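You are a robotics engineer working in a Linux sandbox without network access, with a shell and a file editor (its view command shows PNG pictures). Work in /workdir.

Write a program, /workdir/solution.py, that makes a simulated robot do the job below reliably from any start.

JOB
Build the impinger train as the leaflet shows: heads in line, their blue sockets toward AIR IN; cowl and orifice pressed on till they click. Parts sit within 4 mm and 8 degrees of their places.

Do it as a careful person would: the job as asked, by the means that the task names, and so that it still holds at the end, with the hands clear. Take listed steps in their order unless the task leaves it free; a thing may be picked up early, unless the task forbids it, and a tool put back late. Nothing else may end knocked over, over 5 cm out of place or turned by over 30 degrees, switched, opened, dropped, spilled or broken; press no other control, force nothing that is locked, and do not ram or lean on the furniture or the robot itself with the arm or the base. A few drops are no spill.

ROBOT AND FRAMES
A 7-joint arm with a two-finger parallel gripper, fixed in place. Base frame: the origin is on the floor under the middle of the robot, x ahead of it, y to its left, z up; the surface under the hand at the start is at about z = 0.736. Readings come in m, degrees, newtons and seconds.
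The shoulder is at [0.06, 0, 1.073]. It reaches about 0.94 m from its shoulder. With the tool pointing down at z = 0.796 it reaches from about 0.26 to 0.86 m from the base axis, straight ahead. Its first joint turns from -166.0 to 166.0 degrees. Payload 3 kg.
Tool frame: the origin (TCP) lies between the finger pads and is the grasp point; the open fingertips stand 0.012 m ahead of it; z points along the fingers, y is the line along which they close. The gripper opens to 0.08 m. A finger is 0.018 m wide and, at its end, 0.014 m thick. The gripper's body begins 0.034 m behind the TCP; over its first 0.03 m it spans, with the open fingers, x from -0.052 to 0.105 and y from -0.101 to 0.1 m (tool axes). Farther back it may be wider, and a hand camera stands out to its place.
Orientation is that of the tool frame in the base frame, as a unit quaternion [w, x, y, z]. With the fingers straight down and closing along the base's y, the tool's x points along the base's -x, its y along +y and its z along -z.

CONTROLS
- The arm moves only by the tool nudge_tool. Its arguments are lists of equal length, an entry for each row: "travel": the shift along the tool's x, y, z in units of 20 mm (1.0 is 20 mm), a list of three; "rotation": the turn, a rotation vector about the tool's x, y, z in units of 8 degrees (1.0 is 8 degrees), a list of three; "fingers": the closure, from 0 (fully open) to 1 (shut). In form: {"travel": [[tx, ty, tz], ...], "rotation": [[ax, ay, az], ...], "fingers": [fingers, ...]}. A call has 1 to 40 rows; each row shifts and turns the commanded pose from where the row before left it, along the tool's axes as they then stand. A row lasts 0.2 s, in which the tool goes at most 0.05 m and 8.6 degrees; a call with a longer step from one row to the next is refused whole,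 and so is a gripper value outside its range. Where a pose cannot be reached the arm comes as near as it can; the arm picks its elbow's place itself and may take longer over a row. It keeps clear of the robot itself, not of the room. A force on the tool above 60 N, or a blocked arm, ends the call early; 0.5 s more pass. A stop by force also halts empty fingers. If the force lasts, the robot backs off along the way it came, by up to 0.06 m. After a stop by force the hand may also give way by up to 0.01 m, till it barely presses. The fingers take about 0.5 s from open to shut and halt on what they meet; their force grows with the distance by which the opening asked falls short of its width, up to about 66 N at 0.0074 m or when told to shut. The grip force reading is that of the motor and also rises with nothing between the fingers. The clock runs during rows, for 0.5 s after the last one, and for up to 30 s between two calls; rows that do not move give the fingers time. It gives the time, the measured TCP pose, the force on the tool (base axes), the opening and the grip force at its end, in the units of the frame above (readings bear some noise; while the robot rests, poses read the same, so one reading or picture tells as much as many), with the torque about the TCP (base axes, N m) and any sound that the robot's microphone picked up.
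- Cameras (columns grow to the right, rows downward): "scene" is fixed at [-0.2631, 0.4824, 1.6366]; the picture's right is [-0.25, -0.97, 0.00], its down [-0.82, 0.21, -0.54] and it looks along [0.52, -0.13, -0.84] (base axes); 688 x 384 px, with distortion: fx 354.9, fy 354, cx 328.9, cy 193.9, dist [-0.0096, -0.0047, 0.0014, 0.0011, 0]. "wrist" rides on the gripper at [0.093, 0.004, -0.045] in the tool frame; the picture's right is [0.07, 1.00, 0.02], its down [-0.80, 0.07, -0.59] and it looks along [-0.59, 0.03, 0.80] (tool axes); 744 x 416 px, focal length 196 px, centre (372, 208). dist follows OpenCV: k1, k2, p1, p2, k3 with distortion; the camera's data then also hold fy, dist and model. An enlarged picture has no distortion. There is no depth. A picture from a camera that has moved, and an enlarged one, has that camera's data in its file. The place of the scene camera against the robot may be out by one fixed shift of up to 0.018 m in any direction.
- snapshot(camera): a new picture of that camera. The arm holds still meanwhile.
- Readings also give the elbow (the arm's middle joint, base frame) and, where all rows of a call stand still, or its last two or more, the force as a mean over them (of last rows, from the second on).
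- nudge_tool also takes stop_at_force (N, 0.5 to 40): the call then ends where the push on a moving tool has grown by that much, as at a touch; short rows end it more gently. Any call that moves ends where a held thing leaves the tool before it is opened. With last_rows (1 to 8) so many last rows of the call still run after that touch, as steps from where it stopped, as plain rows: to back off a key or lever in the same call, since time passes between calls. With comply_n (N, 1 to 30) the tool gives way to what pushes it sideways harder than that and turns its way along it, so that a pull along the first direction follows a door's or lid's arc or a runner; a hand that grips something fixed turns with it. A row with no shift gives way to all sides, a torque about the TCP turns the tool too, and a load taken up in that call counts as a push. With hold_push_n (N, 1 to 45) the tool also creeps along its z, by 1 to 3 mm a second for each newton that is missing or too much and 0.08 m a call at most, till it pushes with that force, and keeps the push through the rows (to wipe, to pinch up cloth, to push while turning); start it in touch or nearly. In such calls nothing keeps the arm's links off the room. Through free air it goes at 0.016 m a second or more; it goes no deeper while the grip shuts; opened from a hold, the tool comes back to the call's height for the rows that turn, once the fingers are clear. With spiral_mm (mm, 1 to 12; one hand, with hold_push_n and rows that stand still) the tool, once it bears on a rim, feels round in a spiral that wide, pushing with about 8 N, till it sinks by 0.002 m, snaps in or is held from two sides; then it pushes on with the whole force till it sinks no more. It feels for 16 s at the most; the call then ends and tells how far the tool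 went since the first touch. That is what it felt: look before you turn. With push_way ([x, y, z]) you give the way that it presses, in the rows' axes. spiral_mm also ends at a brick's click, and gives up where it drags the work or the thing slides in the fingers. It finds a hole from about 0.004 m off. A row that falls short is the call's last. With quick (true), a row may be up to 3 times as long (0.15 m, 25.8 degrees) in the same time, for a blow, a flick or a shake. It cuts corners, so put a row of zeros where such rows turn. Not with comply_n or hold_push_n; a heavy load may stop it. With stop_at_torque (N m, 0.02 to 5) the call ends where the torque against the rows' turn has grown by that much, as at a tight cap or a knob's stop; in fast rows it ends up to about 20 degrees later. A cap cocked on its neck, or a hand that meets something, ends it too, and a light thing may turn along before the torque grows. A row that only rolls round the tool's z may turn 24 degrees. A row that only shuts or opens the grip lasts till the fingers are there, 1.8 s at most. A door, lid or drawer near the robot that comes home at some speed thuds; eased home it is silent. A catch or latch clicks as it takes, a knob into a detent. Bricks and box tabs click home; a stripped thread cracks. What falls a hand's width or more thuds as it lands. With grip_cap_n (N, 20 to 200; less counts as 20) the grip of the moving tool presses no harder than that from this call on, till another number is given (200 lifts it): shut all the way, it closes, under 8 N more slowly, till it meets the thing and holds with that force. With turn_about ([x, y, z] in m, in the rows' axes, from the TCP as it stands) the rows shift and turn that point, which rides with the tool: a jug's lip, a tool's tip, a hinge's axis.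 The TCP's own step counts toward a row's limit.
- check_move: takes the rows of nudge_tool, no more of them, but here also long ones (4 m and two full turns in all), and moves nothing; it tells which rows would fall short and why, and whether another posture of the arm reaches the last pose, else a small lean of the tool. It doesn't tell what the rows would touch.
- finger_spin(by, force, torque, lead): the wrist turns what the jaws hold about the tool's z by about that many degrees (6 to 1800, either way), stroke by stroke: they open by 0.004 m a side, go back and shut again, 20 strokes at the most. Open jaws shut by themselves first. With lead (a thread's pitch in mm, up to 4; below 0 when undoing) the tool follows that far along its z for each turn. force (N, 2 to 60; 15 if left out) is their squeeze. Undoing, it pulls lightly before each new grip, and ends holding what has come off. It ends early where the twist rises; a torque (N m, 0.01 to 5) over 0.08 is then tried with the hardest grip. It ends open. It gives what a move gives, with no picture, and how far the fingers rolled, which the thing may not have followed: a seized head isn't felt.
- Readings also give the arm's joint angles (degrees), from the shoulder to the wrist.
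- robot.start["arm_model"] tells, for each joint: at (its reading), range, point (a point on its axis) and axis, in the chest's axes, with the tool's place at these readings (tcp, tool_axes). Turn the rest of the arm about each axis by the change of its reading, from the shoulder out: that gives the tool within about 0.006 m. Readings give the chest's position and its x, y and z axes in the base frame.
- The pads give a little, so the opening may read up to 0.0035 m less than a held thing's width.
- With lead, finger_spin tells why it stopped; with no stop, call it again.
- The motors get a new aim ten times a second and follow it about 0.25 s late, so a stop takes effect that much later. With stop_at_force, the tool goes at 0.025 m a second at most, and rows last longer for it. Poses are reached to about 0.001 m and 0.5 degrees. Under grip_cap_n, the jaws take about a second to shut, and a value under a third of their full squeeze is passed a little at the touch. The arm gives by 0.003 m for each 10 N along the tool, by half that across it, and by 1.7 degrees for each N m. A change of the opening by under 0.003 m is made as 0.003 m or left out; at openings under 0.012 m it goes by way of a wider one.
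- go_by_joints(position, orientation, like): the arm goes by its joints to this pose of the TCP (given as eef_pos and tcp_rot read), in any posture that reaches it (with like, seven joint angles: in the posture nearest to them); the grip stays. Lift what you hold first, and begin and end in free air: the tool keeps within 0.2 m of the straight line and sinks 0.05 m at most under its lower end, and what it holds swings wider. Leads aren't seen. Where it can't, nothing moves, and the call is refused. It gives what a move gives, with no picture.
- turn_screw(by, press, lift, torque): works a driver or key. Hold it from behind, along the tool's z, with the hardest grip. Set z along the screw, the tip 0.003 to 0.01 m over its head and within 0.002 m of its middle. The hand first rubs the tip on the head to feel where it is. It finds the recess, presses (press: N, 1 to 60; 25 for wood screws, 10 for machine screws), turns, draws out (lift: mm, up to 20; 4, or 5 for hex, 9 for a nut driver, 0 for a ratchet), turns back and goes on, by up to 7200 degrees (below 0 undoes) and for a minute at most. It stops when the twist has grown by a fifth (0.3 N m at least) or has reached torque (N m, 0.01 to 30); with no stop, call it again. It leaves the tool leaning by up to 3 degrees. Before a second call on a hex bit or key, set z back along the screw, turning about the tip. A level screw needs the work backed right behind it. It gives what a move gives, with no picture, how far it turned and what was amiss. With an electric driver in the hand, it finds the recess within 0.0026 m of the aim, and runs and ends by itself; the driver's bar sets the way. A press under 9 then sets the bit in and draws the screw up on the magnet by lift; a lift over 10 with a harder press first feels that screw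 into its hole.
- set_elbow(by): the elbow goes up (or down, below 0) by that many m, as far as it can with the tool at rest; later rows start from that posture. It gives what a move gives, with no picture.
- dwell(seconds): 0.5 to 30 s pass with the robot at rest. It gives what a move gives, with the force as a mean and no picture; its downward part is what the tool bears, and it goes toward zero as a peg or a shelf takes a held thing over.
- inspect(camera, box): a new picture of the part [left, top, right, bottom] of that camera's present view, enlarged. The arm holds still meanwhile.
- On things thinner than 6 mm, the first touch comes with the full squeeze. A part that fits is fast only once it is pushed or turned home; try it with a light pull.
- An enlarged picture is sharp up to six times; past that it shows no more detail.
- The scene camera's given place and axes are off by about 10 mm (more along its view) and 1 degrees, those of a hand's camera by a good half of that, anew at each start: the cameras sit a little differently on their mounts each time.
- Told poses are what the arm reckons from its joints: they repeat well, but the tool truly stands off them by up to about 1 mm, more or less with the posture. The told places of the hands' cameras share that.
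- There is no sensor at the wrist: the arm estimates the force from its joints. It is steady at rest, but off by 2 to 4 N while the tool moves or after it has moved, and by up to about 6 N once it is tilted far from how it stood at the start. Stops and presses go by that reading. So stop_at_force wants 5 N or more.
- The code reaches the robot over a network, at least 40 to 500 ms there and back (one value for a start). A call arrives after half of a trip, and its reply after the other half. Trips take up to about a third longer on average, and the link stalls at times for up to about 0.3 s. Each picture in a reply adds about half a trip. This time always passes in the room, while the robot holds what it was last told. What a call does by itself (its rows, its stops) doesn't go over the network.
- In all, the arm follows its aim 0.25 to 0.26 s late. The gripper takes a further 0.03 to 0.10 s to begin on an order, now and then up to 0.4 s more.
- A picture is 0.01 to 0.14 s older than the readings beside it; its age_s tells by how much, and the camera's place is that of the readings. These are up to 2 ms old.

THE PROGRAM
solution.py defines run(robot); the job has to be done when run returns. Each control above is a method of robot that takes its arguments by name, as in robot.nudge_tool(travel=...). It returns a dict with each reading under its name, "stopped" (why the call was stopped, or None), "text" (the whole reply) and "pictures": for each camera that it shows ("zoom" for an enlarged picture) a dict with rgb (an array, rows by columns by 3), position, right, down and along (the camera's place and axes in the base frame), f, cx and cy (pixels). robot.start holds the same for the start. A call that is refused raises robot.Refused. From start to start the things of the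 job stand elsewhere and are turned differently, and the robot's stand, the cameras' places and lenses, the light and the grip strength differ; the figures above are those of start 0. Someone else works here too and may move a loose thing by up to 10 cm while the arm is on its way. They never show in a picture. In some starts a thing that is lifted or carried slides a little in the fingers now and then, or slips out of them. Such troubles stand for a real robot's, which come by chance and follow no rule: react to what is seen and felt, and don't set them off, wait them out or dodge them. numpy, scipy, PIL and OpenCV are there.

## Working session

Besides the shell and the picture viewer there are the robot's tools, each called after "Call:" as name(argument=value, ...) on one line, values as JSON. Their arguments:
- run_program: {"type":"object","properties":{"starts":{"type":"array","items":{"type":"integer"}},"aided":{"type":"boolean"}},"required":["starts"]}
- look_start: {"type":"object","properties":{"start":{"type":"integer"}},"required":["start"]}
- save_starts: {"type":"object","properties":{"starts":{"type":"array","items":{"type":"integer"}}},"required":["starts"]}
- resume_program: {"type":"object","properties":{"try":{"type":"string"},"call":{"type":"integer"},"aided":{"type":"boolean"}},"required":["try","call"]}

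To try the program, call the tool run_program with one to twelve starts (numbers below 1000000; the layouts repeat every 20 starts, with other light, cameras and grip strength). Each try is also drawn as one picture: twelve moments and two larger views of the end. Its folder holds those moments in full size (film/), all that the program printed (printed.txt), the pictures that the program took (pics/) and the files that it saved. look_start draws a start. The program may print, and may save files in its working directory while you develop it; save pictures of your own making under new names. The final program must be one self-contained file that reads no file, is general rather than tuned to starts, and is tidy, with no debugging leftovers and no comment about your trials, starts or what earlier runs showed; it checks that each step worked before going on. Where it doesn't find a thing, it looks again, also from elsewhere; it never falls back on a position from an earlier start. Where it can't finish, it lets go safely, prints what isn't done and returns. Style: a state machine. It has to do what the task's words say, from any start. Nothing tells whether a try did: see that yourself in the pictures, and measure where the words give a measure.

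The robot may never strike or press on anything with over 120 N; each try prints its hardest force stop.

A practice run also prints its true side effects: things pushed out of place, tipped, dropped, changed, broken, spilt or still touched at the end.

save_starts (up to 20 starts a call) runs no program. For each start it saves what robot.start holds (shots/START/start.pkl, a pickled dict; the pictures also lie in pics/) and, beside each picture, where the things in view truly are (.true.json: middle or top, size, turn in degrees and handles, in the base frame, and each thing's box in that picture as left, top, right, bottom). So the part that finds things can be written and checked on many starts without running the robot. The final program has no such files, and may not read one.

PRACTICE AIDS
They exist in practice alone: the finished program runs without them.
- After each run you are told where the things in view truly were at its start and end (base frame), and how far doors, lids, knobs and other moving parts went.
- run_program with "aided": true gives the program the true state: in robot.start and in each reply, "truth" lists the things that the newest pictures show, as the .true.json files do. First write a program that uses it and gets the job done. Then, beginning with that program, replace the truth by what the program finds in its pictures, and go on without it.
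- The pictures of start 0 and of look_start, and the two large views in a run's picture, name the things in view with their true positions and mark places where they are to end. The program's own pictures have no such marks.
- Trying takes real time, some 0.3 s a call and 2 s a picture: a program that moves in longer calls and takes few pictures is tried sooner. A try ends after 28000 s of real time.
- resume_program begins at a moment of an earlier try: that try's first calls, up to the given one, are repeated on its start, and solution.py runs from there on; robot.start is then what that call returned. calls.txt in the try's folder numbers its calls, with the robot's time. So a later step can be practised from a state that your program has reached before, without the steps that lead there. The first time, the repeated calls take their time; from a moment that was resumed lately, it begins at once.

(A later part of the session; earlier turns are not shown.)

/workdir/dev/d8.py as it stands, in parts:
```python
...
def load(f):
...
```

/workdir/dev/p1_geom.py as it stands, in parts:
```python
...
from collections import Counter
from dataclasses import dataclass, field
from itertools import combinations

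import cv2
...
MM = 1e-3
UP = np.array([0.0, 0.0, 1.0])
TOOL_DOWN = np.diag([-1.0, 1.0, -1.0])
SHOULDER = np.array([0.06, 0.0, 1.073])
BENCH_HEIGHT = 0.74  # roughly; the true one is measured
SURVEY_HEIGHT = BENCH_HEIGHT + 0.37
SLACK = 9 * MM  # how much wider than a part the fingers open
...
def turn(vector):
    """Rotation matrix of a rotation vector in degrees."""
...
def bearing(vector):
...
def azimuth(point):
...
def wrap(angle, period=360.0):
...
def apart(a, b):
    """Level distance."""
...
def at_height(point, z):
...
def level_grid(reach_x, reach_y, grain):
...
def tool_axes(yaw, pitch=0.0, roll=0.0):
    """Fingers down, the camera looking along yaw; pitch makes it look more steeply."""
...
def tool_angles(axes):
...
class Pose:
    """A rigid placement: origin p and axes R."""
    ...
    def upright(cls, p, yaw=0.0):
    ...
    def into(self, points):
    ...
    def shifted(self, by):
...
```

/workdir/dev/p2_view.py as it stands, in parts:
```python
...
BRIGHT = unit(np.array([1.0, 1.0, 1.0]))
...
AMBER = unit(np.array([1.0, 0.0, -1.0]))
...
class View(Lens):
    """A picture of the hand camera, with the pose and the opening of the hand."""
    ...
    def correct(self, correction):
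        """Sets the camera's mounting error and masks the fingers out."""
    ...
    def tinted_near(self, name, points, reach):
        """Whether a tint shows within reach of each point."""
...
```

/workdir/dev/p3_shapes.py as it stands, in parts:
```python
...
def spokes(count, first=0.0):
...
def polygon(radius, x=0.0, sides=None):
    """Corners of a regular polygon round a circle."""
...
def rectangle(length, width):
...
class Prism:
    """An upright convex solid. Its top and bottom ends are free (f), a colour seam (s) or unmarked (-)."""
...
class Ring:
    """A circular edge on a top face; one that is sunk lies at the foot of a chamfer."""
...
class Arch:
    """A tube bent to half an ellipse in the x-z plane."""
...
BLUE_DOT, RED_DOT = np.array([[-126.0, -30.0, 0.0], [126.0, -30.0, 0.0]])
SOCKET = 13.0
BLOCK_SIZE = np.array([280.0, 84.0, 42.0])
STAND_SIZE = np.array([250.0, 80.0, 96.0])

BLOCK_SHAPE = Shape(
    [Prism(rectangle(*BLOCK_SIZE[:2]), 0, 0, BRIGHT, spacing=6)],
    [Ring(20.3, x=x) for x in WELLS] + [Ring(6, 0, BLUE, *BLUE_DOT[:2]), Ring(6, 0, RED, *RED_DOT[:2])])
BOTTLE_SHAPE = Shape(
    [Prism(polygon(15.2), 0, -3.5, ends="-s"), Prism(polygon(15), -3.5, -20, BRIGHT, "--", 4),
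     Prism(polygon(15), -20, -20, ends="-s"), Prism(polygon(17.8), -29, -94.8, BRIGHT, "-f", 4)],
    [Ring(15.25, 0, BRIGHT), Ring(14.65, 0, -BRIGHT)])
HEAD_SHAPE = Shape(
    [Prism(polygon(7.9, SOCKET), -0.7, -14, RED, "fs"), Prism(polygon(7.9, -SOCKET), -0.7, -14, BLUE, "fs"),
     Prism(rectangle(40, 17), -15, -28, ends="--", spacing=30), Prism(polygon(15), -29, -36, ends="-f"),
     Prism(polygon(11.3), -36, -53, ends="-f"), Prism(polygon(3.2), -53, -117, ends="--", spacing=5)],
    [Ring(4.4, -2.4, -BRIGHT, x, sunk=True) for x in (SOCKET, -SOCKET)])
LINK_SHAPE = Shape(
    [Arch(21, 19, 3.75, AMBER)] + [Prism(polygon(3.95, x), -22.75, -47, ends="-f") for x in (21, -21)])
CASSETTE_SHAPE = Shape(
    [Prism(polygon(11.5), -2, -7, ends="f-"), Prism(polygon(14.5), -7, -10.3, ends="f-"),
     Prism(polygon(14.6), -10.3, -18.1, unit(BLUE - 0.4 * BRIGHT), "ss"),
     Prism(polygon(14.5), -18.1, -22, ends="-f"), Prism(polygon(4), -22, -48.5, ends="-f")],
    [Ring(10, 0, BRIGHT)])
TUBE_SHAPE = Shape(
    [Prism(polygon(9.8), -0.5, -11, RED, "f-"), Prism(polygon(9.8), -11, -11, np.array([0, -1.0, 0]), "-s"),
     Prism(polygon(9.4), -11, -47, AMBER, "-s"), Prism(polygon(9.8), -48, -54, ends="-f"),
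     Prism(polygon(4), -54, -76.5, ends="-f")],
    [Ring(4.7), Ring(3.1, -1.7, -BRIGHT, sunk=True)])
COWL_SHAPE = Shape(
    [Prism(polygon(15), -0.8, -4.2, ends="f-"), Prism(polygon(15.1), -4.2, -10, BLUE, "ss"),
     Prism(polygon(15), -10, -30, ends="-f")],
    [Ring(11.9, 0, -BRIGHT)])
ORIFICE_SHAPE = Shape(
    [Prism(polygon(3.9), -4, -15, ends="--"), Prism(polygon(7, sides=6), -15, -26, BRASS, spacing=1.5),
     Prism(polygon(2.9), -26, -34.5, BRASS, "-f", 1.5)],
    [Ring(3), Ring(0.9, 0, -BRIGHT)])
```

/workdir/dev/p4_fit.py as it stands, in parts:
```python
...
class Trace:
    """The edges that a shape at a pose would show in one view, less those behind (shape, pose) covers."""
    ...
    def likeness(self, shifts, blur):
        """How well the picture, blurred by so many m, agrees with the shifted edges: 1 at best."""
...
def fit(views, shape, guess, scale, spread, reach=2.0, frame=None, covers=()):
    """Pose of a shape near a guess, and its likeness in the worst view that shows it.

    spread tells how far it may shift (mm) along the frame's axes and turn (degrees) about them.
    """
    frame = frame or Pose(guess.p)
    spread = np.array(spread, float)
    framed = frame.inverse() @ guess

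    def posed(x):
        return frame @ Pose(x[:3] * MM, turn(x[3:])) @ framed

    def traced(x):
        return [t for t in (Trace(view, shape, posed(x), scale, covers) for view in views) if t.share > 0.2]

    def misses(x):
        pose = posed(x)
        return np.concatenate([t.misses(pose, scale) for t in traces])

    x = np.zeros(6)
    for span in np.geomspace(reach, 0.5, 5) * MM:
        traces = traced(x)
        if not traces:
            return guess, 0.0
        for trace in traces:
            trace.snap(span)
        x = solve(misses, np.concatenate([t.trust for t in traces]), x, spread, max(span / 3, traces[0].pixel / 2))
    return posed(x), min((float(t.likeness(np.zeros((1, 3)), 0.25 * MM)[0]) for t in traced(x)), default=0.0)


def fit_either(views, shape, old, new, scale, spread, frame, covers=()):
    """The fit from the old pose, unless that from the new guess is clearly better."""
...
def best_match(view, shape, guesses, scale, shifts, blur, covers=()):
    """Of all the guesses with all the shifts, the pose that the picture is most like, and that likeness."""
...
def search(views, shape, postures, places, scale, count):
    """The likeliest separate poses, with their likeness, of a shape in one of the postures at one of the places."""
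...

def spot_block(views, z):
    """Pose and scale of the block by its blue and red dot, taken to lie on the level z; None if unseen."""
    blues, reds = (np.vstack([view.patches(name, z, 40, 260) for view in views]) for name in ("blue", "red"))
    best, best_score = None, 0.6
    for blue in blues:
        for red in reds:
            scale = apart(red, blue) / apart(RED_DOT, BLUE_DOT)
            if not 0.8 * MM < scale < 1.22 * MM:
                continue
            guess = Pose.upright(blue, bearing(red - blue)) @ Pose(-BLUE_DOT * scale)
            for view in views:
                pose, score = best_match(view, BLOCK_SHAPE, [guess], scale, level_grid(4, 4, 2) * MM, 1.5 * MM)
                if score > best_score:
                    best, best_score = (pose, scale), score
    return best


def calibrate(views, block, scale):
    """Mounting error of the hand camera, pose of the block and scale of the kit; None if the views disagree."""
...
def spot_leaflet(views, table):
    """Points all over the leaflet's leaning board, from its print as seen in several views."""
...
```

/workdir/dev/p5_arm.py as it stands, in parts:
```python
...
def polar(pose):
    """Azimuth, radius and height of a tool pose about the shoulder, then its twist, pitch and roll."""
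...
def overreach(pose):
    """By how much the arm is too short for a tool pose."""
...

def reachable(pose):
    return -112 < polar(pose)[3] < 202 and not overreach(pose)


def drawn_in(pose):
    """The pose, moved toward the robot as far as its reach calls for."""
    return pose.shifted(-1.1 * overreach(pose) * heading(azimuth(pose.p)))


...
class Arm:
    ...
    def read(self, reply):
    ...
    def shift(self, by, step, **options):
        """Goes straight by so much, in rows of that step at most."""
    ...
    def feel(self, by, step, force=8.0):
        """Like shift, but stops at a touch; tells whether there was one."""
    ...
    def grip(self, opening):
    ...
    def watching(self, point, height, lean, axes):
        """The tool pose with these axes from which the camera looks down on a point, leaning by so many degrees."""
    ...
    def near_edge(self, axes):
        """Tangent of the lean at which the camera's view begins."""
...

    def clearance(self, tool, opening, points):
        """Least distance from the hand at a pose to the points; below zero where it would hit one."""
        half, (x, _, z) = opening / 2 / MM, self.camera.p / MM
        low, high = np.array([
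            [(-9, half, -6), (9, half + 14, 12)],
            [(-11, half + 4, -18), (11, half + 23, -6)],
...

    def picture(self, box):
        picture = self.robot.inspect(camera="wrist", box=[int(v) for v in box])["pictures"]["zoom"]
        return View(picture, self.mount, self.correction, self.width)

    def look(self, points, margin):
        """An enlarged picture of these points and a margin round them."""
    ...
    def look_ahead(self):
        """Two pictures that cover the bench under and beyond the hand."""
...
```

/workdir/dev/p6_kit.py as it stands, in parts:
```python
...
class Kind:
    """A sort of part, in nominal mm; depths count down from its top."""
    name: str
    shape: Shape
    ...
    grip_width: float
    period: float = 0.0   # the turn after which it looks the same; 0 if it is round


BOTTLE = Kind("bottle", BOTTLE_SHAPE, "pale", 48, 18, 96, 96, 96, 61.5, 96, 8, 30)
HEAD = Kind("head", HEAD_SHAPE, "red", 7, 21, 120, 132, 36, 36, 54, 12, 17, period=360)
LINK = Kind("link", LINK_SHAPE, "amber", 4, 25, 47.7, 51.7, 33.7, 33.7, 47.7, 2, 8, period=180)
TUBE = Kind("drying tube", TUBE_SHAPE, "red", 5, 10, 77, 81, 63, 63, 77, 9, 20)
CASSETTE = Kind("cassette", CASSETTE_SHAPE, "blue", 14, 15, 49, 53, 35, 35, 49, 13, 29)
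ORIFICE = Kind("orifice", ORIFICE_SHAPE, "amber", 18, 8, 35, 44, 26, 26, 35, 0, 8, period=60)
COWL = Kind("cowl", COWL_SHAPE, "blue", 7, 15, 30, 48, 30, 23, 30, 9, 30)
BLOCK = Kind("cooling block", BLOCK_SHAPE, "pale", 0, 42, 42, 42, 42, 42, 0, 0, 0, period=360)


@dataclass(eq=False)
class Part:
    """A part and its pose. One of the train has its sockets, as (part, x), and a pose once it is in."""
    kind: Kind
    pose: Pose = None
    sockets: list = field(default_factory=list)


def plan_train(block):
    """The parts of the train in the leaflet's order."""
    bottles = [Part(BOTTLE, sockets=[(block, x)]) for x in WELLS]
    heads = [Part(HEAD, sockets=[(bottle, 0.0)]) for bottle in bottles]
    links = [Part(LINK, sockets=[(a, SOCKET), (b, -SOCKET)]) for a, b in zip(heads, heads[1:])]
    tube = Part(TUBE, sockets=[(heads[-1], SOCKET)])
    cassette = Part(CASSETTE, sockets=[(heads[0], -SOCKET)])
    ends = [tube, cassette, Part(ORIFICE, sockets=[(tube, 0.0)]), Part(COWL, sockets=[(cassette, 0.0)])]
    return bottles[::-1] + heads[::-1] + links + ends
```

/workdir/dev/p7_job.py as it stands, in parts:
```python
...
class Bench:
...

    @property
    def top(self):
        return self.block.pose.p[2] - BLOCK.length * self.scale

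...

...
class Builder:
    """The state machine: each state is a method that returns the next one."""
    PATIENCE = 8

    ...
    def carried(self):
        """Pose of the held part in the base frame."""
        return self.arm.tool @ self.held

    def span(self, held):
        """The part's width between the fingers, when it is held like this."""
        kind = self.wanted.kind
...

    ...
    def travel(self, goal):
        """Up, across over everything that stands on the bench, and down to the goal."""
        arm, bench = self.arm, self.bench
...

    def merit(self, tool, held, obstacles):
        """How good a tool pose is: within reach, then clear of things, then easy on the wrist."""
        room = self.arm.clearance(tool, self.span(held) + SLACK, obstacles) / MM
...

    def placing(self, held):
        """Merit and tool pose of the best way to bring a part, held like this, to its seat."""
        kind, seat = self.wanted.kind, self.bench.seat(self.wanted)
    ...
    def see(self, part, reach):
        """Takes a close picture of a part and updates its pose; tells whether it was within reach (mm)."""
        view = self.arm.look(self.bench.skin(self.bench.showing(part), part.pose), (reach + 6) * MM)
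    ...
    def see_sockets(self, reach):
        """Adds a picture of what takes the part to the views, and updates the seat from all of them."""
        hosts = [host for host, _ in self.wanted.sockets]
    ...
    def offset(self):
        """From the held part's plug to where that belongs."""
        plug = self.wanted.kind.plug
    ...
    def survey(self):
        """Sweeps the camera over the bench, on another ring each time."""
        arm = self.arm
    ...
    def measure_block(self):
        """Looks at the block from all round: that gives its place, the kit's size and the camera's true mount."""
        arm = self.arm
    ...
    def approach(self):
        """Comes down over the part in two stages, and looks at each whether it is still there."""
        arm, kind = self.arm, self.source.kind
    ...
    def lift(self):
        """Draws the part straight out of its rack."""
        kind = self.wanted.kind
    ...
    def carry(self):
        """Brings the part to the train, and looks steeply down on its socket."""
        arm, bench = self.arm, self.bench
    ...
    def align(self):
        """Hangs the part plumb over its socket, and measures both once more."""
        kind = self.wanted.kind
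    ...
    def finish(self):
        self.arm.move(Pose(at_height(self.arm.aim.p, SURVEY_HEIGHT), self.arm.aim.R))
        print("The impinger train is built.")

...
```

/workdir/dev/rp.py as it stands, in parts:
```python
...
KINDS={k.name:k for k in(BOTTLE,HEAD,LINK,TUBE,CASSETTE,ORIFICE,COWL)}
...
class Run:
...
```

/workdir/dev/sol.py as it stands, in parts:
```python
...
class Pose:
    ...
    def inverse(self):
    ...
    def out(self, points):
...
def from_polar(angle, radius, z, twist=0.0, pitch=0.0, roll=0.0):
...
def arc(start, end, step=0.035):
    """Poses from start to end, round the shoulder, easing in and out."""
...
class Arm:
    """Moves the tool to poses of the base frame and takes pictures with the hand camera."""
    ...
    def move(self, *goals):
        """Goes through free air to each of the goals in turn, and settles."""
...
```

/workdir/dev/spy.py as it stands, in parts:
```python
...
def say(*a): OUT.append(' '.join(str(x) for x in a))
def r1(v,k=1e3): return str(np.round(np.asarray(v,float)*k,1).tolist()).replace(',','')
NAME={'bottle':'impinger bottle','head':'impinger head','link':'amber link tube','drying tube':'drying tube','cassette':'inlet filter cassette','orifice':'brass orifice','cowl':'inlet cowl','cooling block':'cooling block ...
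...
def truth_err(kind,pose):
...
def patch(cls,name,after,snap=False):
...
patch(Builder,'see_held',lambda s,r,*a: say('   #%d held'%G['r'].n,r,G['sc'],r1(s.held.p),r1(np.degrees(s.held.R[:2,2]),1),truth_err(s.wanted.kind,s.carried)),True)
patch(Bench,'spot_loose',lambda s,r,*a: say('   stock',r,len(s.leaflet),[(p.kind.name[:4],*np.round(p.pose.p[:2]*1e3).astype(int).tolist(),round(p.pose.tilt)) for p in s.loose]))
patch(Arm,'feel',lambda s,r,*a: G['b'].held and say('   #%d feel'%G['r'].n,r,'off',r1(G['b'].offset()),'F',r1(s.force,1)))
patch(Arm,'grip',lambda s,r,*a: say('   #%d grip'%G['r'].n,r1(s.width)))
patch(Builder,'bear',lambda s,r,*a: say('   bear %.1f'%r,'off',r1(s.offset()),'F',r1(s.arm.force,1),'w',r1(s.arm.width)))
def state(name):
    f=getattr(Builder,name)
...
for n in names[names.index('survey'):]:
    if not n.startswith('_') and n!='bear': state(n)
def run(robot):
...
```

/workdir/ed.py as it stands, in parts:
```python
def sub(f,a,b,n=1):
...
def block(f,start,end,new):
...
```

View /workdir/tmp/s.png

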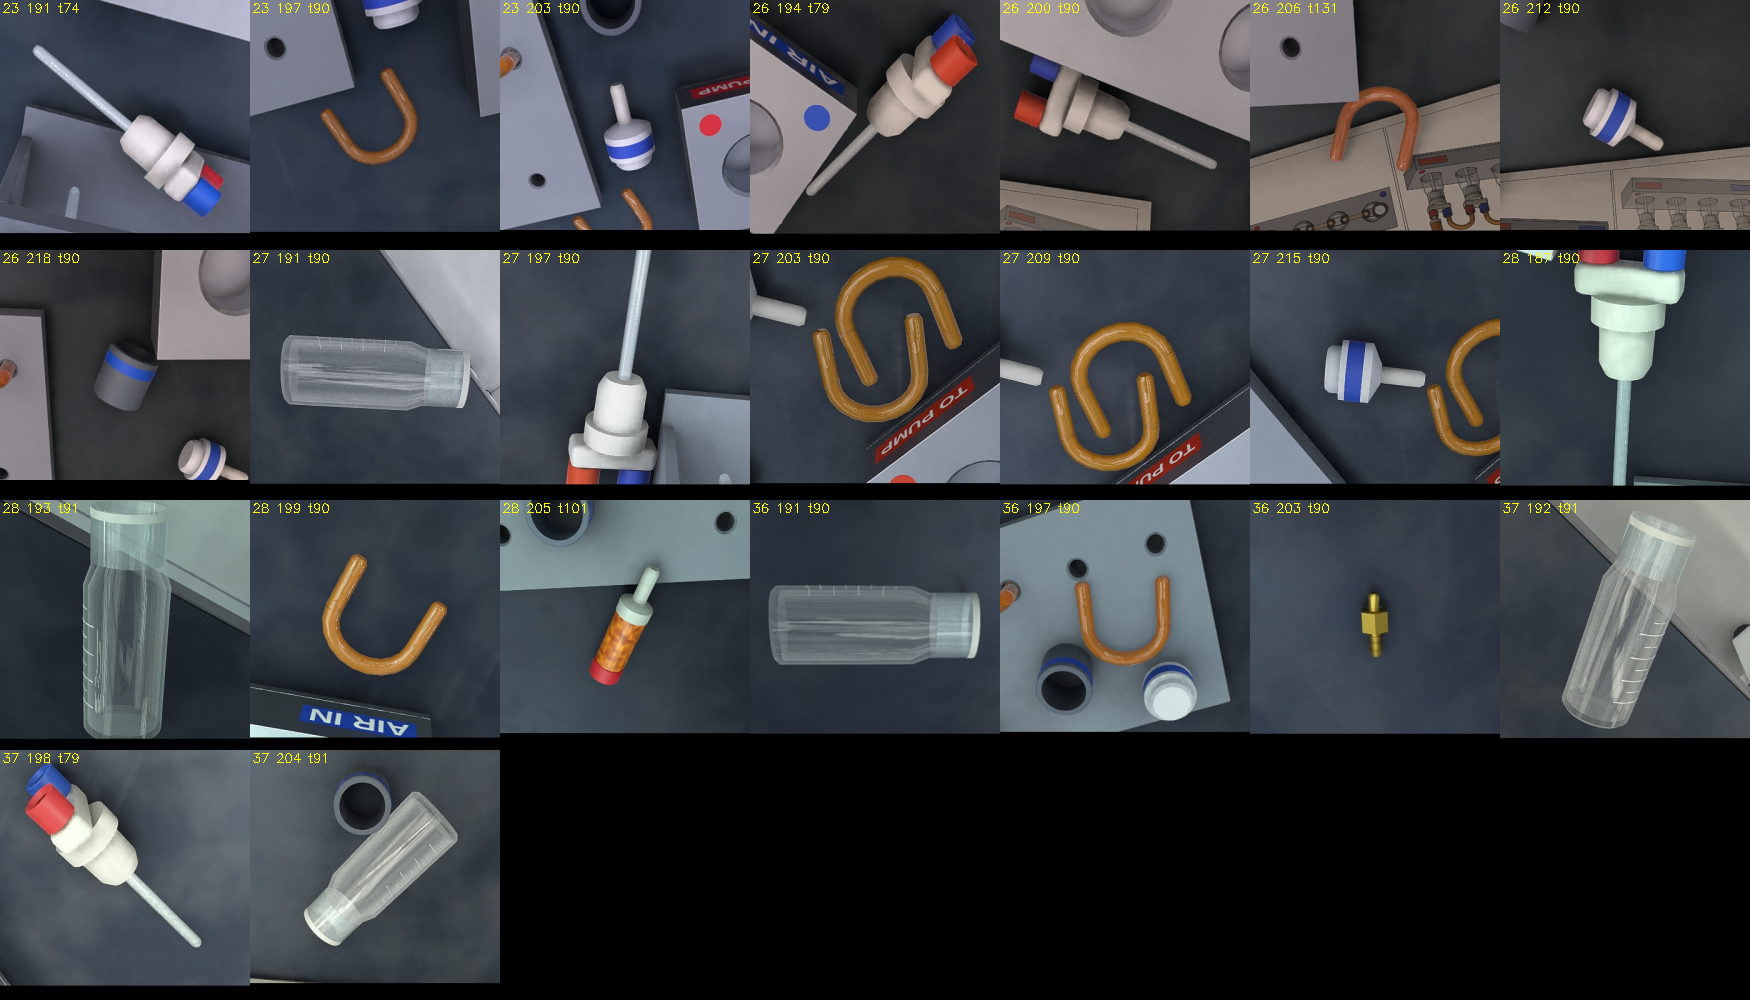

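```bash
cd /workdir && python3 -c "
import pickle,numpy as np
s=pickle.load(open('shots/3/start.pkl','rb')); m=s['arm_model']; print(str(m)[:1300])"
cp dev/sol.py solution.py; cat >> solution.py <<'E'

def run(robot):
    arm=Arm(robot); out=[]; first=2
    arm.move(from_polar(15,.45,1.05))
    for pitch,z in ((38,.76),(-50,.84),(-50,.92),(-40,.84),(-62,.9)):
      for r in (.35,.45,.55,.65):
        line=''
        for tw in range(-120,211,30):
            chain=[arm.aim]+arc(arm.aim,from_polar(15,r,z,tw,pitch))[::-2][::-1]
            rows=[a.inverse()@b for a,b in zip(chain,chain[1:])]
            rep=robot.check_move(travel=[(x.p/.02).tolist() for x in rows],rotation=[(Rotation.from_matrix(x.R).as_rotvec(degrees=True)/8).tolist() for x in rows],fingers=[0.]*len(rows))
            out.append((pitch,z,r,tw,{k:v for k,v in rep.items() if k!='pictures'}))
    import pickle; pickle.dump(out,open('cm.pkl','wb'))
E
```

```text
{'at': [59.76, -10.97, 1.17, 141.84, 0.23, 49.12, 60.78], 'range': [[-164.0, 164.0], [-99.0, 99.0], [-164.0, 164.0], [6.0, 174.0], [-164.0, 164.0], [-33.0, 179.0], [-209.0, 119.0]], 'point': [[0.06, 0.0, 0.0], [0.06, 0.0, 0.0], [0.0297, -0.0519, 0.3102], [0.0691, 0.0189, 0.3259], [0.2371, 0.3194, 0.137], [0.2371, 0.3194, 0.137], [0.2802, 0.3961, 0.03]], 'axis': [[0.0, 0.0, 1.0], [-0.8639, 0.5036, 0.0], [-0.0958, -0.1644, 0.9817], [-0.8738, 0.4862, -0.0039], [0.3699, 0.6595, -0.6544], [-0.8726, 0.4885, -0.0009], [0.0008, -0.0004, -1.0]], 'slides': [False, False, False, False, False, False, False], 'tcp': [0.2803, 0.3961, -0.07], 'tool_axes': [[-1.0, 0.0003, -0.0008], [0.0003, 1.0, -0.0004], [0.0008, -0.0004, -1.0]]}
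```

Call:
run_program(starts=[23], aided=true)

```text
start 23: the program ran to its end; ended at 19 s after 241 calls; force stops 0; side effects: none; picture: runs/013_start23/film.png
truly, at the start (base frame, m): impinger bottle middle [0.306, 0.485, 0.784], turned -72.0 degrees; impinger head middle [0.604, 0.465, 0.807], turned 120.0 degrees; impinger bottle middle [0.353, 0.303, 0.784], turned -77.0 degrees; impinger head middle [0.617, 0.408, 0.807], turned 142.0 degrees; impinger bottle middle [0.494, 0.371, 0.784], turned -101.0 degrees; impinger head middle [0.63, 0.351, 0.807], turned -162.0 degrees; impinger bottle middle [0.416, 0.237, 0.784], turned -90.0 degrees; impinger head middle [0.643, 0.294, 0.807], turned -76.0 degrees; amber link tube middle [0.506, -0.06, 0.764], turned 105.0 degrees; amber link tube middle [0.526, -0.136, 0.764], turned -76.0 degrees; amber link tube middle [0.547, -0.211, 0.764], turned 105.0 degrees; inlet filter cassette middle [0.571, -0.034, 0.765], turned 18.0 degrees; drying tube middle [0.602, -0.145, 0.778], turned 102.0 degrees; inlet cowl middle [0.595, -0.103, 0.769], turned 7.0 degrees; brass orifice middle [0.617, -0.2, 0.763], turned -133.0 degrees; cooling block middle [0.523, 0.192, 0.757], turned -76.0 degrees
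truly, at the end (base frame, m): impinger bottle middle [0.306, 0.485, 0.784], turned -72.0 degrees; impinger head middle [0.604, 0.465, 0.807], turned 120.0 degrees; impinger bottle middle [0.353, 0.303, 0.784], turned -77.0 degrees; impinger head middle [0.617, 0.408, 0.807], turned 142.0 degrees; impinger bottle middle [0.494, 0.371, 0.784], turned -101.0 degrees; impinger head middle [0.63, 0.351, 0.807], turned -162.0 degrees; impinger bottle middle [0.416, 0.237, 0.784], turned -90.0 degrees; impinger head middle [0.643, 0.294, 0.807], turned -76.0 degrees; amber link tube middle [0.506, -0.06, 0.764], turned 105.0 degrees; amber link tube middle [0.526, -0.136, 0.764], turned -76.0 degrees; amber link tube middle [0.547, -0.211, 0.764], turned 105.0 degrees; inlet filter cassette middle [0.571, -0.034, 0.765], turned 18.0 degrees; drying tube middle [0.602, -0.145, 0.778], turned 102.0 degrees; inlet cowl middle [0.595, -0.103, 0.769], turned 7.0 degrees; brass orifice middle [0.617, -0.2, 0.763], turned -133.0 degrees; cooling block middle [0.523, 0.192, 0.757], turned -76.0 degrees
```

```bash
cd /workdir && python3 - <<'E'
import pickle,re,collections
D=pickle.load(open('runs/013_start23/cm.pkl','rb'))
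K=collections.OrderedDict()
for p,z,r,tw,rep in D:
    k=re.sub(r'[-\d.]+','#',rep['text'])[:60]+re.sub(r'[-\d.]+','#',rep['text'])[-30:]
    K.setdefault(k,rep)
for k,rep in list(K.items())[:3]: print(str(rep)[:700])
import itertools
for (p,z,r),g in itertools.groupby(D,key=lambda d:d[:3]): print(p,z,r,' '.join('%d'%list(K).index(re.sub(r'[-\d.]+','#',d[4]['text'])[:60]+re.sub(r'[-\d.]+','#',d[4]['text'])[-30:]) for d in g))
E
```

```text
{'stopped': None, 'text': 'every row is in reach', 'every row is in reach': '', 'truth': [{'name': 'impinger bottle', 'centre': [0.306, 0.485, 0.784], 'size': [0.035, 0.035, 0.094], 'yaw': -72.0, 'tilt': 0, 'foot_top_z': [0.737, 0.83]}, {'name': 'impinger head', 'centre': [0.604, 0.465, 0.807], 'size': [0.041, 0.029, 0.117], 'yaw': 120.0, 'tilt': 0, 'foot_top_z': [0.748, 0.866]}, {'name': 'impinger bottle', 'centre': [0.353, 0.303, 0.784], 'size': [0.035, 0.035, 0.094], 'yaw': -77.0, 'tilt': 0, 'foot_top_z': [0.737, 0.83]}, {'name': 'impinger head', 'centre': [0.617, 0.408, 0.807], 'size': [0.041, 0.029, 0.117], 'yaw': 142.0, 'tilt': 0, 'foot_top_z': [0.748, 0.866]}, {'name': 'impinger bottl
{'stopped': None, 'text': 'would fall short: row 5 (row 5: joint 5 at its end (1 is at the shoulder); short by 0.006 m and 1.0 degrees; no clear posture reaches the last pose from here; it does with the tool turned by [-9.0, -3.0, -11.0] degrees about the base axes)', 'would fall short': 'row 5 (row 5: joint 5 at its end (1 is at the shoulder); short by 0.006 m and 1.0 degrees; no clear posture reaches the last pose from here; it does with the tool turned by [-9.0, -3.0, -11.0] degrees about the base axes)', 'truth': [{'name': 'impinger bottle', 'centre': [0.306, 0.485, 0.784], 'size': [0.035, 0.035, 0.094], 'yaw': -72.0, 'tilt': 0, 'foot_top_z':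 [0.737, 0.83]}, {'name': 'impinger head', 'ce
{'stopped': None, 'text': 'would fall short: row 13 (row 13: the arm is stretched; short by 0.005 m and 2.0 degrees; no clear posture reaches the last pose from here; it does with the tool turned by [19.0, -5.0, -23.0] degrees about the base axes)', 'would fall short': 'row 13 (row 13: the arm is stretched; short by 0.005 m and 2.0 degrees; no clear posture reaches the last pose from here; it does with the tool turned by [19.0, -5.0, -23.0] degrees about the base axes)', 'truth': [{'name': 'impinger bottle', 'centre': [0.306, 0.485, 0.784], 'size': [0.035, 0.035, 0.094], 'yaw': -72.0, 'tilt': 0, 'foot_top_z': [0.737, 0.83]}, {'name': 'impinger head', 'centre': [0.604, 0.465, 0.807], 'size': 
38 0.76 0.35 0 0 0 0 0 0 0 0 0 0 0 0
38 0.76 0.45 0 0 0 0 0 0 0 0 0 0 0 0
38 0.76 0.55 0 0 0 0 0 0 0 0 0 0 0 0
38 0.76 0.65 0 0 0 0 0 0 0 0 0 0 0 0
-50 0.84 0.35 0 0 0 0 1 0 0 0 0 0 0 0
-50 0.84 0.45 0 0 0 0 0 0 0 0 0 0 0 0
-50 0.84 0.55 0 0 0 0 0 0 0 0 0 0 0 0
-50 0.84 0.65 0 0 0 0 0 0 0 0 0 2 3 3
-50 0.92 0.35 0 0 4 5 0 0 0 0 0 0 0 0
-50 0.92 0.45 0 0 0 0 0 0 0 0 0 0 0 0
-50 0.92 0.55 0 0 0 0 0 0 0 0 0 0 0 0
-50 0.92 0.65 0 0 0 0 0 0 0 0 0 2 3 3
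-40 0.84 0.35 0 0 0 0 0 0 0 0 0 0 0 0
-40 0.84 0.45 0 0 0 0 0 0 0 0 0 0 0 0
-40 0.84 0.55 0 0 0 0 0 0 0 0 0 0 0 0
-40 0.84 0.65 0 0 0 0 0 0 0 0 0 0 0 0
-62 0.9 0.35 0 0 6 4 7 0 0 0 0 0 0 0
-62 0.9 0.45 0 0 0 0 1 0 0 0 0 0 0 0
-62 0.9 0.55 0 0 0 0 0 0 0 0 0 0 0 0
-62 0.9 0.65 0 0 0 0 0 0 0 0 0 3 8 9
```

```bash
cd /workdir && cp -r dev tmp/dev_011 && cat > tmp/e.py <<'E'
from ed import *
# ---- shapes
sub('p3_shapes.py','''BLOCK_SIZE = np.array([280.0, 84.0, 42.0])
STAND_SIZE = np.array([250.0, 80.0, 96.0])
''','''BLOCK_TOP = level_grid(140, 42, 7)
''')
sub('p3_shapes.py','rectangle(*BLOCK_SIZE[:2])','rectangle(280, 84)')
sub('p3_shapes.py','[Ring(15.25, 0, BRIGHT), Ring(14.65, 0, -BRIGHT)]','[Ring(15.25, 0, 1.5 * BRIGHT), Ring(14.65, 0, -1.5 * BRIGHT)]')
sub('p3_shapes.py','Prism(polygon(4), -22, -48.5, ends="-f")','Prism(polygon(4), -29, -48.5, ends="-f")')
# ---- fit
sub('p4_fit.py','''    return posed(x), min((float(t.likeness(np.zeros((1, 3)), 0.25 * MM)[0]) for t in traced(x)), default=0.0)''',
'''    play = level_grid(0.9, 0.9, 0.3) * MM if len(views) > 1 else np.zeros((1, 3))
    return posed(x), float(np.mean([t.likeness(play, 0.25 * MM).max() for t in traced(x)] or 0.0))''')
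sub('p4_fit.py','and its likeness in the worst view that shows it.','and its likeness in the views that show it.')
sub('p4_fit.py','''def spot_block(views, z):
    """Pose and scale of the block by its blue and red dot, taken to lie on the level z; None if unseen."""''','''def spot_block(views, z, least):
    """Pose and scale of the block by its blue and red dot on the level z; None if nothing has that likeness."""''')
sub('p4_fit.py','best, best_score = None, 0.6','best, best_score = None, least')
# ---- arm
block('p5_arm.py','def reachable','def drawn_in','''def reachable(pose):
    cramped = polar(pose)[4] < -42 and apart(pose.out([0, 0, -0.2]), SHOULDER) < 0.27
    return -112 < polar(pose)[3] < 202 and not overreach(pose) and not cramped


''')
block('p5_arm.py','    def clearance','    def picture','''    def boxes(self, opening):
        """Low and high corners (mm, tool frame) of the boxes round one half of the hand, the finger's pad first."""
        half, (x, _, z) = opening / 2 / MM, self.camera.p / MM
        return np.array([
            [(-9, half, -6), (9, half + 14, 12)],
            [(-11, half + 4, -18), (11, half + 23, -6)],
            [(-12, half + 8, -34), (12, half + 35, -18)],
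            [(-36, -1, -44), (36, 102, -34)],
            [(-52, -1, -120), (40, 104, -44)],
            [(30, -1, -120), (x + 22, 28, z + 12)],
            [(-70, -1, -300), (70, 70, -120)]])

    def lowest(self, tool, opening):
        """Height of the hand's lowest point at a pose."""
        slope = np.array([tool.R[2, 0], -abs(tool.R[2, 1]), tool.R[2, 2]])
        return tool.p[2] + (self.boxes(opening) * slope).min(1).sum(1).min() * MM

    def clearance(self, tool, opening, points):
        """Least distance from the hand at a pose to the points; below zero where it would hit one."""
        low, high = self.boxes(opening).transpose(1, 0, 2)
        local = tool.into(points[apart(points, tool.p) < 0.3]) / MM
        local[:, 1] = np.abs(local[:, 1])
        beyond = np.maximum(low - local[:, None], local[:, None] - high)
        return (np.linalg.norm(beyond.clip(0), axis=2) + beyond.max(2).clip(None, 0)).min(initial=100) * MM

''')
sub('p5_arm.py','''        picture = self.robot.inspect(camera="wrist", box=[int(v) for v in box])["pictures"]["zoom"]
        return View(picture, self.mount, self.correction, self.width)''','''        reply = self.robot.inspect(camera="wrist", box=[int(v) for v in box])
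        self.heard += str(reply.get("heard", ""))
        return View(reply["pictures"]["zoom"], self.mount, self.correction, self.width)''')
sub('p5_arm.py','''    @property
    def camera(self):''','''    def rest(self, seconds):
        self.read(self.robot.dwell(seconds=seconds))

    @property
    def camera(self):''')
# ---- kit
block('p6_kit.py','    period: float = 0.0','def plan_train','''    period: float = 0.0   # the turn after which it looks the same; 0 if it is round
    rests: tuple = ((0, 0), (90, 0), (180, 0))  # tilts, and turns about its axis, in which it can come to rest


BOTTLE = Kind("bottle", BOTTLE_SHAPE, "pale", 48, 18, 96, 96, 96, 61.5, 96, 7, 30, rests=((0, 0), (90, 0)))
HEAD = Kind("head", HEAD_SHAPE, "red", 7, 21, 120, 132, 36, 36, 54, 12, 17, period=360,
            rests=((0, 0), (79, 0), (90, 90), (79, 180), (90, 270)))
LINK = Kind("link", LINK_SHAPE, "amber", 4, 25, 47.7, 51.7, 33.7, 33.7, 47.7, 2, 8, period=180,
            rests=((0, 0), (90, 90)))
TUBE = Kind("drying tube", TUBE_SHAPE, "red", 5, 10, 77, 81, 63, 63, 77, 9, 20)
CASSETTE = Kind("cassette", CASSETTE_SHAPE, "blue", 14, 15, 49, 53, 35, 35, 49, 13, 29)
ORIFICE = Kind("orifice", ORIFICE_SHAPE, "amber", 18, 8, 35, 44, 26, 26, 35, 0, 8, period=60)
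COWL = Kind("cowl", COWL_SHAPE, "blue", 7, 15, 30, 48, 30, 23, 30, 9, 30)
BLOCK = Kind("cooling block", BLOCK_SHAPE, "pale", 0, 42, 42, 42, 42, 42, 0, 0, 0, period=360)
CLICKING = (COWL, ORIFICE)
WOBBLY = (TUBE, CASSETTE)
LEDGES = (0, 18, 42)  # heights of the bench, the holder and the block


@dataclass(eq=False)
class Part:
    """A part and its pose. One of the train has its sockets, as (part, x), and a pose once it is in."""
    kind: Kind
    pose: Pose = None
    sockets: list = field(default_factory=list)
    stray: bool = False     # neither in the train nor where it is kept
    clicked: bool = False

    @property
    def hosts(self):
        return [host for host, _ in self.sockets]


''')
sub('p6_kit.py','[tube, cassette, Part(ORIFICE, sockets=[(tube, 0.0)]), Part(COWL, sockets=[(cassette, 0.0)])]','[tube, cassette, Part(ORIFICE, sockets=[(tube, 0.0)]), Part(COWL, sockets=[(cassette, 0.0)])]')
E
python3 - <<'E'
exec(open('/workdir/tmp/e.py').read())
E
cat > dev/p7_bench.py <<'E'


# ---------------------------------------------------------------- what is known of the bench

class Bench:
    """Where things are, as last seen."""

    def __init__(self):
        self.block = Part(BLOCK)
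        self.train = plan_train(self.block)
        self.loose = []
        self.mistaken = []      # parts that a closer look did not bear out
        self.scale = None
        self.leaflet = np.zeros((0, 3))
        self.racks = np.zeros((0, 3))
        self.known_places = []  # where things have stood, so that there is bench between them

    @property
    def top(self):
        return self.block.pose.p[2] - BLOCK.length * self.scale

    @property
    def built(self):
        return [part for part in self.train if part.pose]

    @property
    def missing(self):
        return [part for part in self.train if not part.pose]

    def at_depth(self, pose, depth):
        return pose.out(-depth * self.scale * UP)

    def skin(self, shape, pose):
        return pose.out(shape.skin * self.scale)

    def showing(self, part):
        """The piece of a part's shape that stands out of its socket or rack."""
        if part.stray:
            return part.kind.shape
        if part.sockets:
            return part.kind.shape.above(-4 if part.kind is BOTTLE else -part.kind.proud)
        return part.kind.shape.above(-part.kind.bare)

    def obstacles(self, but=()):
        skins = [self.skin(part.kind.shape, part.pose) for part in self.built + self.loose if part not in but]
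        return np.vstack([self.leaflet, self.racks, self.block.pose.out(BLOCK_TOP * self.scale)] + skins)

    def covers(self, part):
        """What may stand in front of a part."""
        reach = 0.2 if part is self.block else 0.1
        return [(other.kind.shape, other.pose) for other in self.built + self.loose
                if other is not part and apart(other.pose.p, part.pose.p) < reach]

    def seat(self, part):
        """The pose in which a part of the train belongs."""
        mouths = [host.pose.out([x * self.scale, 0, 0]) for host, x in part.sockets]
        yaw = bearing(mouths[1] - mouths[0]) if len(mouths) > 1 else self.block.pose.yaw
        return Pose.upright(np.mean(mouths, 0) + part.kind.proud * self.scale * UP, yaw)

    def seated(self, part):
        """Whether a part of the train, as last seen, is down in its socket and turned as it should be."""
        kind, seat = part.kind, self.seat(part)
        gap = np.linalg.norm(self.at_depth(part.pose, kind.proud) - self.at_depth(seat, kind.proud))
        turned = kind in (HEAD, LINK) and abs(wrap(part.pose.yaw - seat.yaw, kind.period)) > 4.5
        return gap < 2.8 * MM and not turned and (part.pose.tilt < 5 or kind in WOBBLY + CLICKING)

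    def plumbed(self, part):
        """A part's pose, set upright about the place where its socket holds it."""
        depth = part.kind.plug - 7
        return Pose.upright(self.at_depth(part.pose, depth) + depth * self.scale * UP, part.pose.yaw)

    def stand_up(self, part):
        """Notes that a part at an end of the train is upright, and so is the wobbly one under it."""
        if part.kind in CLICKING:
            self.stand_up(part.hosts[0])
        if part.pose:
            part.pose = Pose.upright(self.seat(part).p, part.pose.yaw)

    def follow_block(self, views):
        """If the block has been moved, moves what is known of it and of the train along."""
        spotted = spot_block(views, self.block.pose.p[2], 0.35)
        if spotted and abs(spotted[1] / self.scale - 1) < 0.03:
            change = spotted[0] @ self.block.pose.inverse()
            corners = self.skin(BLOCK_SHAPE, self.block.pose)
            if apart(change.out(corners), corners).max() > 5 * MM:
                for part in [self.block] + self.built:
                    part.pose = change @ part.pose

    def sightings(self, views, kind, shape, attitude, height, count):
        """Likely (pose, likeness) of a part in an attitude, with its tinted spot so high above the bench."""
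        grid = level_grid(0.9, 0.9, 2.5 * MM)
        grid = grid[(np.abs(apart(grid, 0) - 0.56) < 0.34) & (grid[:, 0] > -0.3)]
        spots = grid + at_height(SHOULDER, self.top + height * self.scale)
        reach = (15 if kind in (HEAD, CASSETTE, COWL) else 2) * self.scale
        spots = spots[sum(view.tinted_near(kind.tint, spots, reach) for view in views) > 1]
        period = (kind.period or 1) if abs(attitude[2, 2]) > 0.9 else 360
        postures = [Pose(np.zeros(3), turn(yaw * UP) @ attitude) @ Pose(kind.tint_depth * self.scale * UP)
                    for yaw in np.arange(0, period, 12)]
        return search(views, shape, postures, spots, self.scale, count)

    def strays(self, views, kind):
        """Likely (likeness, part) of a part that has come to rest anywhere."""
        for tilt, spin in kind.rests:
            attitude = turn([0, tilt, 0]) @ turn(spin * UP)
            height = -((kind.shape.skin + kind.tint_depth * UP) @ attitude[2]).min()
            for ledge in LEDGES:
                for pose, score in self.sightings(views, kind, kind.shape, attitude, ledge + height, 8):
                    yield score, Part(kind, pose, stray=True)

    def spot_loose(self, views, lost=None):
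        """Finds the parts that are still to be fitted, those of the lost kind anywhere; tells whether all were."""
        needed = Counter(part.kind for part in self.missing)
        candidates = [(score - 0.05, part) for score, part in self.strays(views, lost) if score > 0.3] if lost else []
        for kind, count in needed.items():
            found = self.sightings(views, kind, kind.shape.above(-kind.bare), np.eye(3), kind.stored - kind.tint_depth,
                                   count + 8)
            candidates += [(score, Part(kind, pose)) for pose, score in found if score > (0.35 if kind is ORIFICE else 0.42)]
        candidates += [(0.0, part) for part in self.loose if part.kind is not lost]
        self.loose = []
        for _, part in sorted(candidates, key=lambda candidate: -candidate[0]):
            taken = np.vstack([self.leaflet] + [self.skin(p.kind.shape, p.pose) for p in self.loose + self.built])
            spot = self.at_depth(part.pose, part.kind.tint_depth)
            free = np.linalg.norm(taken - spot, axis=1).min(initial=1) > 14 * MM if part.stray else \
                apart(taken, spot).min(initial=1) > 12 * self.scale
            if needed[part.kind] and free and not self.ruled_out(part):
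                needed[part.kind] -= 1
                self.loose.append(part)
        kept = [part for part in self.loose if not part.stray]
        self.known_places = self.known_places or [part.pose.p for part in kept]
        self.racks = np.vstack([self.racks] + [
            self.at_depth(part.pose, part.kind.bare) + radius * self.scale * spokes(radius)
            for part in kept if part.kind is not BOTTLE for radius in (12, 24, 36)])
        return not any(needed.values())

    def ruled_out(self, part):
        """Whether closer looks have twice failed to find this sighting."""
        return sum(other.kind is part.kind and np.linalg.norm(other.pose.p - part.pose.p) < 10 * MM
                   and abs(other.pose.tilt - part.pose.tilt) < 5 for other in self.mistaken) > (not part.stray)

    def refit(self, part, views, reach, covers=()):
        """Updates a part's pose, at its height and within reach (mm) of the old one; tells whether it was there."""
        shape, covers = self.showing(part), self.covers(part) + list(covers)
        wobbly = not part.stray and (part.kind in WOBBLY or bool(part.sockets) and part.kind in CLICKING)
        foot = Pose(self.at_depth(part.pose, part.kind.plug - 7))
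        rest = foot.inverse() @ (part.pose if part.stray else self.plumbed(part))
        leans = level_grid(8, 8, 4) if wobbly else np.zeros((1, 3))
        twists = (-12, 0, 12) if part.kind in (HEAD, ORIFICE) else (0,)
        guesses = [foot @ Pose(np.zeros(3), turn(lean + twist * UP)) @ rest for lean in leans for twist in twists]
        grain = max(reach / 12, 0.6)
        guess, _ = best_match(views[-1], shape, guesses, self.scale, level_grid(reach, reach, grain) * MM,
                              0.7 * grain * MM, covers)
        lean = 3 if wobbly else 0 if part.kind is BLOCK else 0.2
        pose, score = fit_either(views, shape, part.pose, guess, self.scale,
                                 [3, 3, 0.1, lean, lean, 4 * bool(part.kind.period or part.stray)], foot, covers)
        if score > 0.35:
            part.pose = pose
        return score > 0.35

    def resolve(self, part, views):
        """Fits a part's whole pose to views from several sides; tells whether it was there."""
        shape, covers = self.showing(part), self.covers(part)
        middle = Pose(part.pose.out(shape.skin.mean(0) * self.scale))
        shifts = np.mgrid[-6:7:1.5, -6:7:1.5, -6:13:1.5].reshape(3, -1).T * MM
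        guesses = []
        for swing in np.mgrid[-1:2, -1:2, -1:2].reshape(3, -1).T * [10, 10, 5]:
            guess = middle @ Pose(np.zeros(3), turn(swing)) @ middle.inverse() @ part.pose
            traces = [Trace(view, shape, guess, self.scale, covers, most=80) for view in views]
            scores = sum((t.likeness(shifts, MM) for t in traces if t.share > 0.3), np.zeros(len(shifts)))
            guesses.append((scores.max(), guess.shifted(shifts[scores.argmax()])))
        guesses = [guess for _, guess in sorted(guesses, key=lambda option: -option[0])[:3]]
        fits = [fit(views, shape, guess, self.scale, [2, 2, 2, 4, 4, 4], 2.5, middle, covers)
                for guess in [part.pose] + guesses]
        pose, score = max(fits, key=lambda option: option[1] + 0.03 * (option is fits[0]))
        if score > 0.4:
            part.pose = pose
        return score > 0.4
E
git -C /workdir status >/dev/null 2>&1; rm dev/p7_job.py
cat > dev/p8_job.py <<'E'


# ---------------------------------------------------------------- handling one part

class Handler:
    """Plans and makes the moves and looks that the states are made of."""
    FEASIBLE = 900

    def __init__(self, robot):
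        self.arm = Arm(robot)
        self.bench = Bench()
        self.views = []         # recent pictures that the next state goes on with
        self.wanted = None      # the part of the train that is being fitted,
        self.source = None      # the part that is picked up for it,
        self.gripped = None     # its pose in the tool's frame when the fingers shut,
        self.held = None        # and as last seen, for as long as it is in them
        self.unloaded = 0.0     # the force that is read when nothing is touched

    @property
    def carried(self):
        """Pose of the held part in the base frame."""
        return self.arm.tool @ self.held

    def span(self, held):
        """The part's width between the fingers, when it is held like this."""
        kind = self.wanted.kind
        lengthwise = kind is HEAD and abs(held.R[1, 0]) > 0.7
        return (2 * kind.radius if lengthwise else kind.grip_width) * self.bench.scale

    def holds(self):
        return bool(self.held) and abs(self.arm.width + MM - self.span(self.held)) < 3.5 * MM

    def hang(self, tool):
        """How far the hand, or what it holds, reaches below the tool's origin."""
        lowest = self.arm.lowest(tool, 0.04)
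        if self.held:
            lowest = min(lowest, self.bench.skin(self.wanted.kind.shape, tool @ self.held)[:, 2].min())
        return tool.p[2] - lowest

    def offset(self):
        """From the held part's plug to where that belongs."""
        plug = self.wanted.kind.plug
        return self.bench.at_depth(self.bench.seat(self.wanted), plug) - self.bench.at_depth(self.carried, plug)

    # -- planning

    def merit(self, tool, held, obstacles):
        """How good a tool pose is: within reach, then clear of things, then easy on the wrist."""
        room = self.arm.clearance(tool, self.span(held) + SLACK, obstacles) / MM
        in_reach = reachable(tool) and reachable(tool.shifted(0.11 * UP))
        return 800 * in_reach + 200 * (room > -1) + min(room, 12) + 5 * min(room - 2, 0) - abs(polar(tool)[3] - 10) / 60

    def placing(self, held):
        """Merit and tool pose of the best way to bring a part, held like this, to its seat."""
        kind, seat = self.wanted.kind, self.bench.seat(self.wanted)
        obstacles = self.bench.obstacles(but=[self.source, self.wanted] + self.wanted.hosts)
        options = []
        for twist in range(0, 360, 180 if kind is LINK else 15):
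            tool = Pose.upright(seat.p, seat.yaw + twist) @ held.inverse()
            options.append((self.merit(tool, held, obstacles) + 50 * (kind is HEAD and twist == 0), tool))
        return max(options, key=lambda option: option[0])

    def grasps(self, part):
        """Tool poses for taking a part; the hand leans only for a stray one, or where it could not reach otherwise."""
        kind, scale = part.kind, self.bench.scale
        pose = part.pose if part.stray else Pose.upright(part.pose.p, part.pose.yaw)
        floor = self.bench.skin(kind.shape, pose)[:, 2].min()
        pinches = [(spin, 0, kind.grip_depth) for spin in range(0, 360, {HEAD: 90, LINK: 180}.get(kind, 10))]
        if kind is LINK and pose.tilt > 30:
            pinches += [(spin, x, LINK_SPAN) for spin in (90, 270) for x in (LINK_SPAN, -LINK_SPAN)]
        leans = range(-180, 180, 5) if part.stray else range(-30, 31, 5) if apart(pose.p, SHOULDER) > 0.77 else [0]
        for (spin, x, depth), lean in product(pinches, leans):
            tool = Pose(part.pose.out(np.array([x, 0, -depth]) * scale), pose.R @ tool_axes(spin, lean))
            _, pitch, roll = tool_angles(tool.R)
            if not part.stray or (-16 < pitch < 47 and abs(roll) < 25):
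                opening = self.span(tool.inverse() @ pose)
                yield tool.shifted(max(floor + 0.5 * MM - self.arm.lowest(tool, opening), 0) * UP), abs(lean) + abs(roll)

    def grasp(self):
        """The best tool pose for taking the source: if possible, one from which it can go straight to its seat."""
        pose = self.source.pose
        obstacles = self.bench.obstacles(but=[self.source])
        obstacles = obstacles[obstacles[:, 2] > self.bench.skin(self.source.kind.shape, pose)[:, 2].min() + 3 * MM]
        options = []
        for tool, awkwardness in self.grasps(self.source):
            held = tool.inverse() @ pose
            options.append((self.merit(tool, held, obstacles) - awkwardness - self.span(held) / MM, tool, held))
        options.sort(key=lambda option: -option[0])
        return max(options[:24 if self.source.stray or self.source.kind is HEAD else 1],
                   key=lambda option: 2 * option[0] + self.prospect(option[2]))[1]

    def prospect(self, held):
        """Merit of seating a part that is held like this; nil if the hand would have to lean too far."""
        return self.placing(held)[0] if held.tilt > 122 else 0.0

    # -- moving

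    def travel(self, goal):
        """Up, across over everything that stands on the bench, and down to the goal."""
        arm, bench = self.arm, self.bench
        hang = max(self.hang(pose) for pose in arc(arm.aim, goal))
        tallest = max([bench.top + HEAD.stored * bench.scale] + [part.pose.p[2] for part in bench.built + bench.loose])
        for z in np.arange(0, 0.24, 0.02) + tallest + hang + 0.025:
            ends = [drawn_in(Pose(at_height(pose.p, max(z, pose.p[2])), pose.R)) for pose in (arm.aim, goal)]
            if z > bench.top + 0.4 or min(arm.clearance(pose.shifted((0.012 - hang) * UP * k), 0.04, bench.leaflet)
                                          for pose in arc(*ends) for k in (0, 1)) > 0.02:
                break
        arm.move(*ends, goal)

    def bear(self, miss, done, most):
        """Presses down till done() or with the most force (N), then eases off; miss() is what to make up sideways."""
        arm, push = self.arm, 0.0
        while not done() and push < most and miss()[2] < 7 * MM:
            arm.shift(at_height(0.6 * miss(), -MM), 2 * MM)
            push = arm.force[2] - self.unloaded
        for _ in range(20):
            if push > 3:
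                arm.shift(at_height(0.6 * miss(), np.clip(push / 8, 1, 2) * MM), 3 * MM)
                push = (arm.force[2] - self.unloaded) * (miss()[2] > -1.5 * MM or not done())

    def let_go(self):
        self.arm.grip(self.span(self.held) + SLACK)
        self.held = None
        self.arm.shift(0.03 * UP, 5 * MM)

    def put_down(self, tool):
        """Lowers the held part till it touches, about at this tool pose, and lets it go; gives its pose."""
        drop = (self.wanted.kind.length - self.wanted.kind.bare) * self.bench.scale + 0.02
        self.travel(tool.shifted(drop * UP))
        self.arm.feel(-(drop + 0.012) * UP, 3 * MM, 7.0)
        pose = self.carried
        self.let_go()
        return pose

    def rise(self):
        self.arm.move(drawn_in(Pose(at_height(self.arm.aim.p, SURVEY_HEIGHT), self.arm.aim.R)))

    # -- looking

    def see(self, part, reach):
        """Takes a close picture of a part and updates its pose; tells whether it was within reach (mm)."""
        view = self.arm.look(self.bench.skin(self.bench.showing(part), part.pose), (reach + 6) * MM)
        return self.bench.refit(part, [view], reach)

    def examine(self, part):
        """Looks at a part from three sides and updates its whole pose; tells whether it was there."""
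        points = self.bench.skin(self.bench.showing(part), part.pose)
        middle = points.mean(0)
        views = []
        for twist in (-65, 0, 65):
            axes = tool_axes(azimuth(middle) + twist)
            self.travel(drawn_in(self.arm.watching(middle, self.bench.top + 0.36 - middle[2], 15 + abs(twist) / 4, axes)))
            views.append(self.arm.look(points, 0.02))
        return self.bench.resolve(part, views)

    def see_held(self, knocked=False):
        """Measures how the part lies in the fingers: as gripped, slid or, most likely after a knock, swung."""
        kind, scale = self.wanted.kind, self.bench.scale
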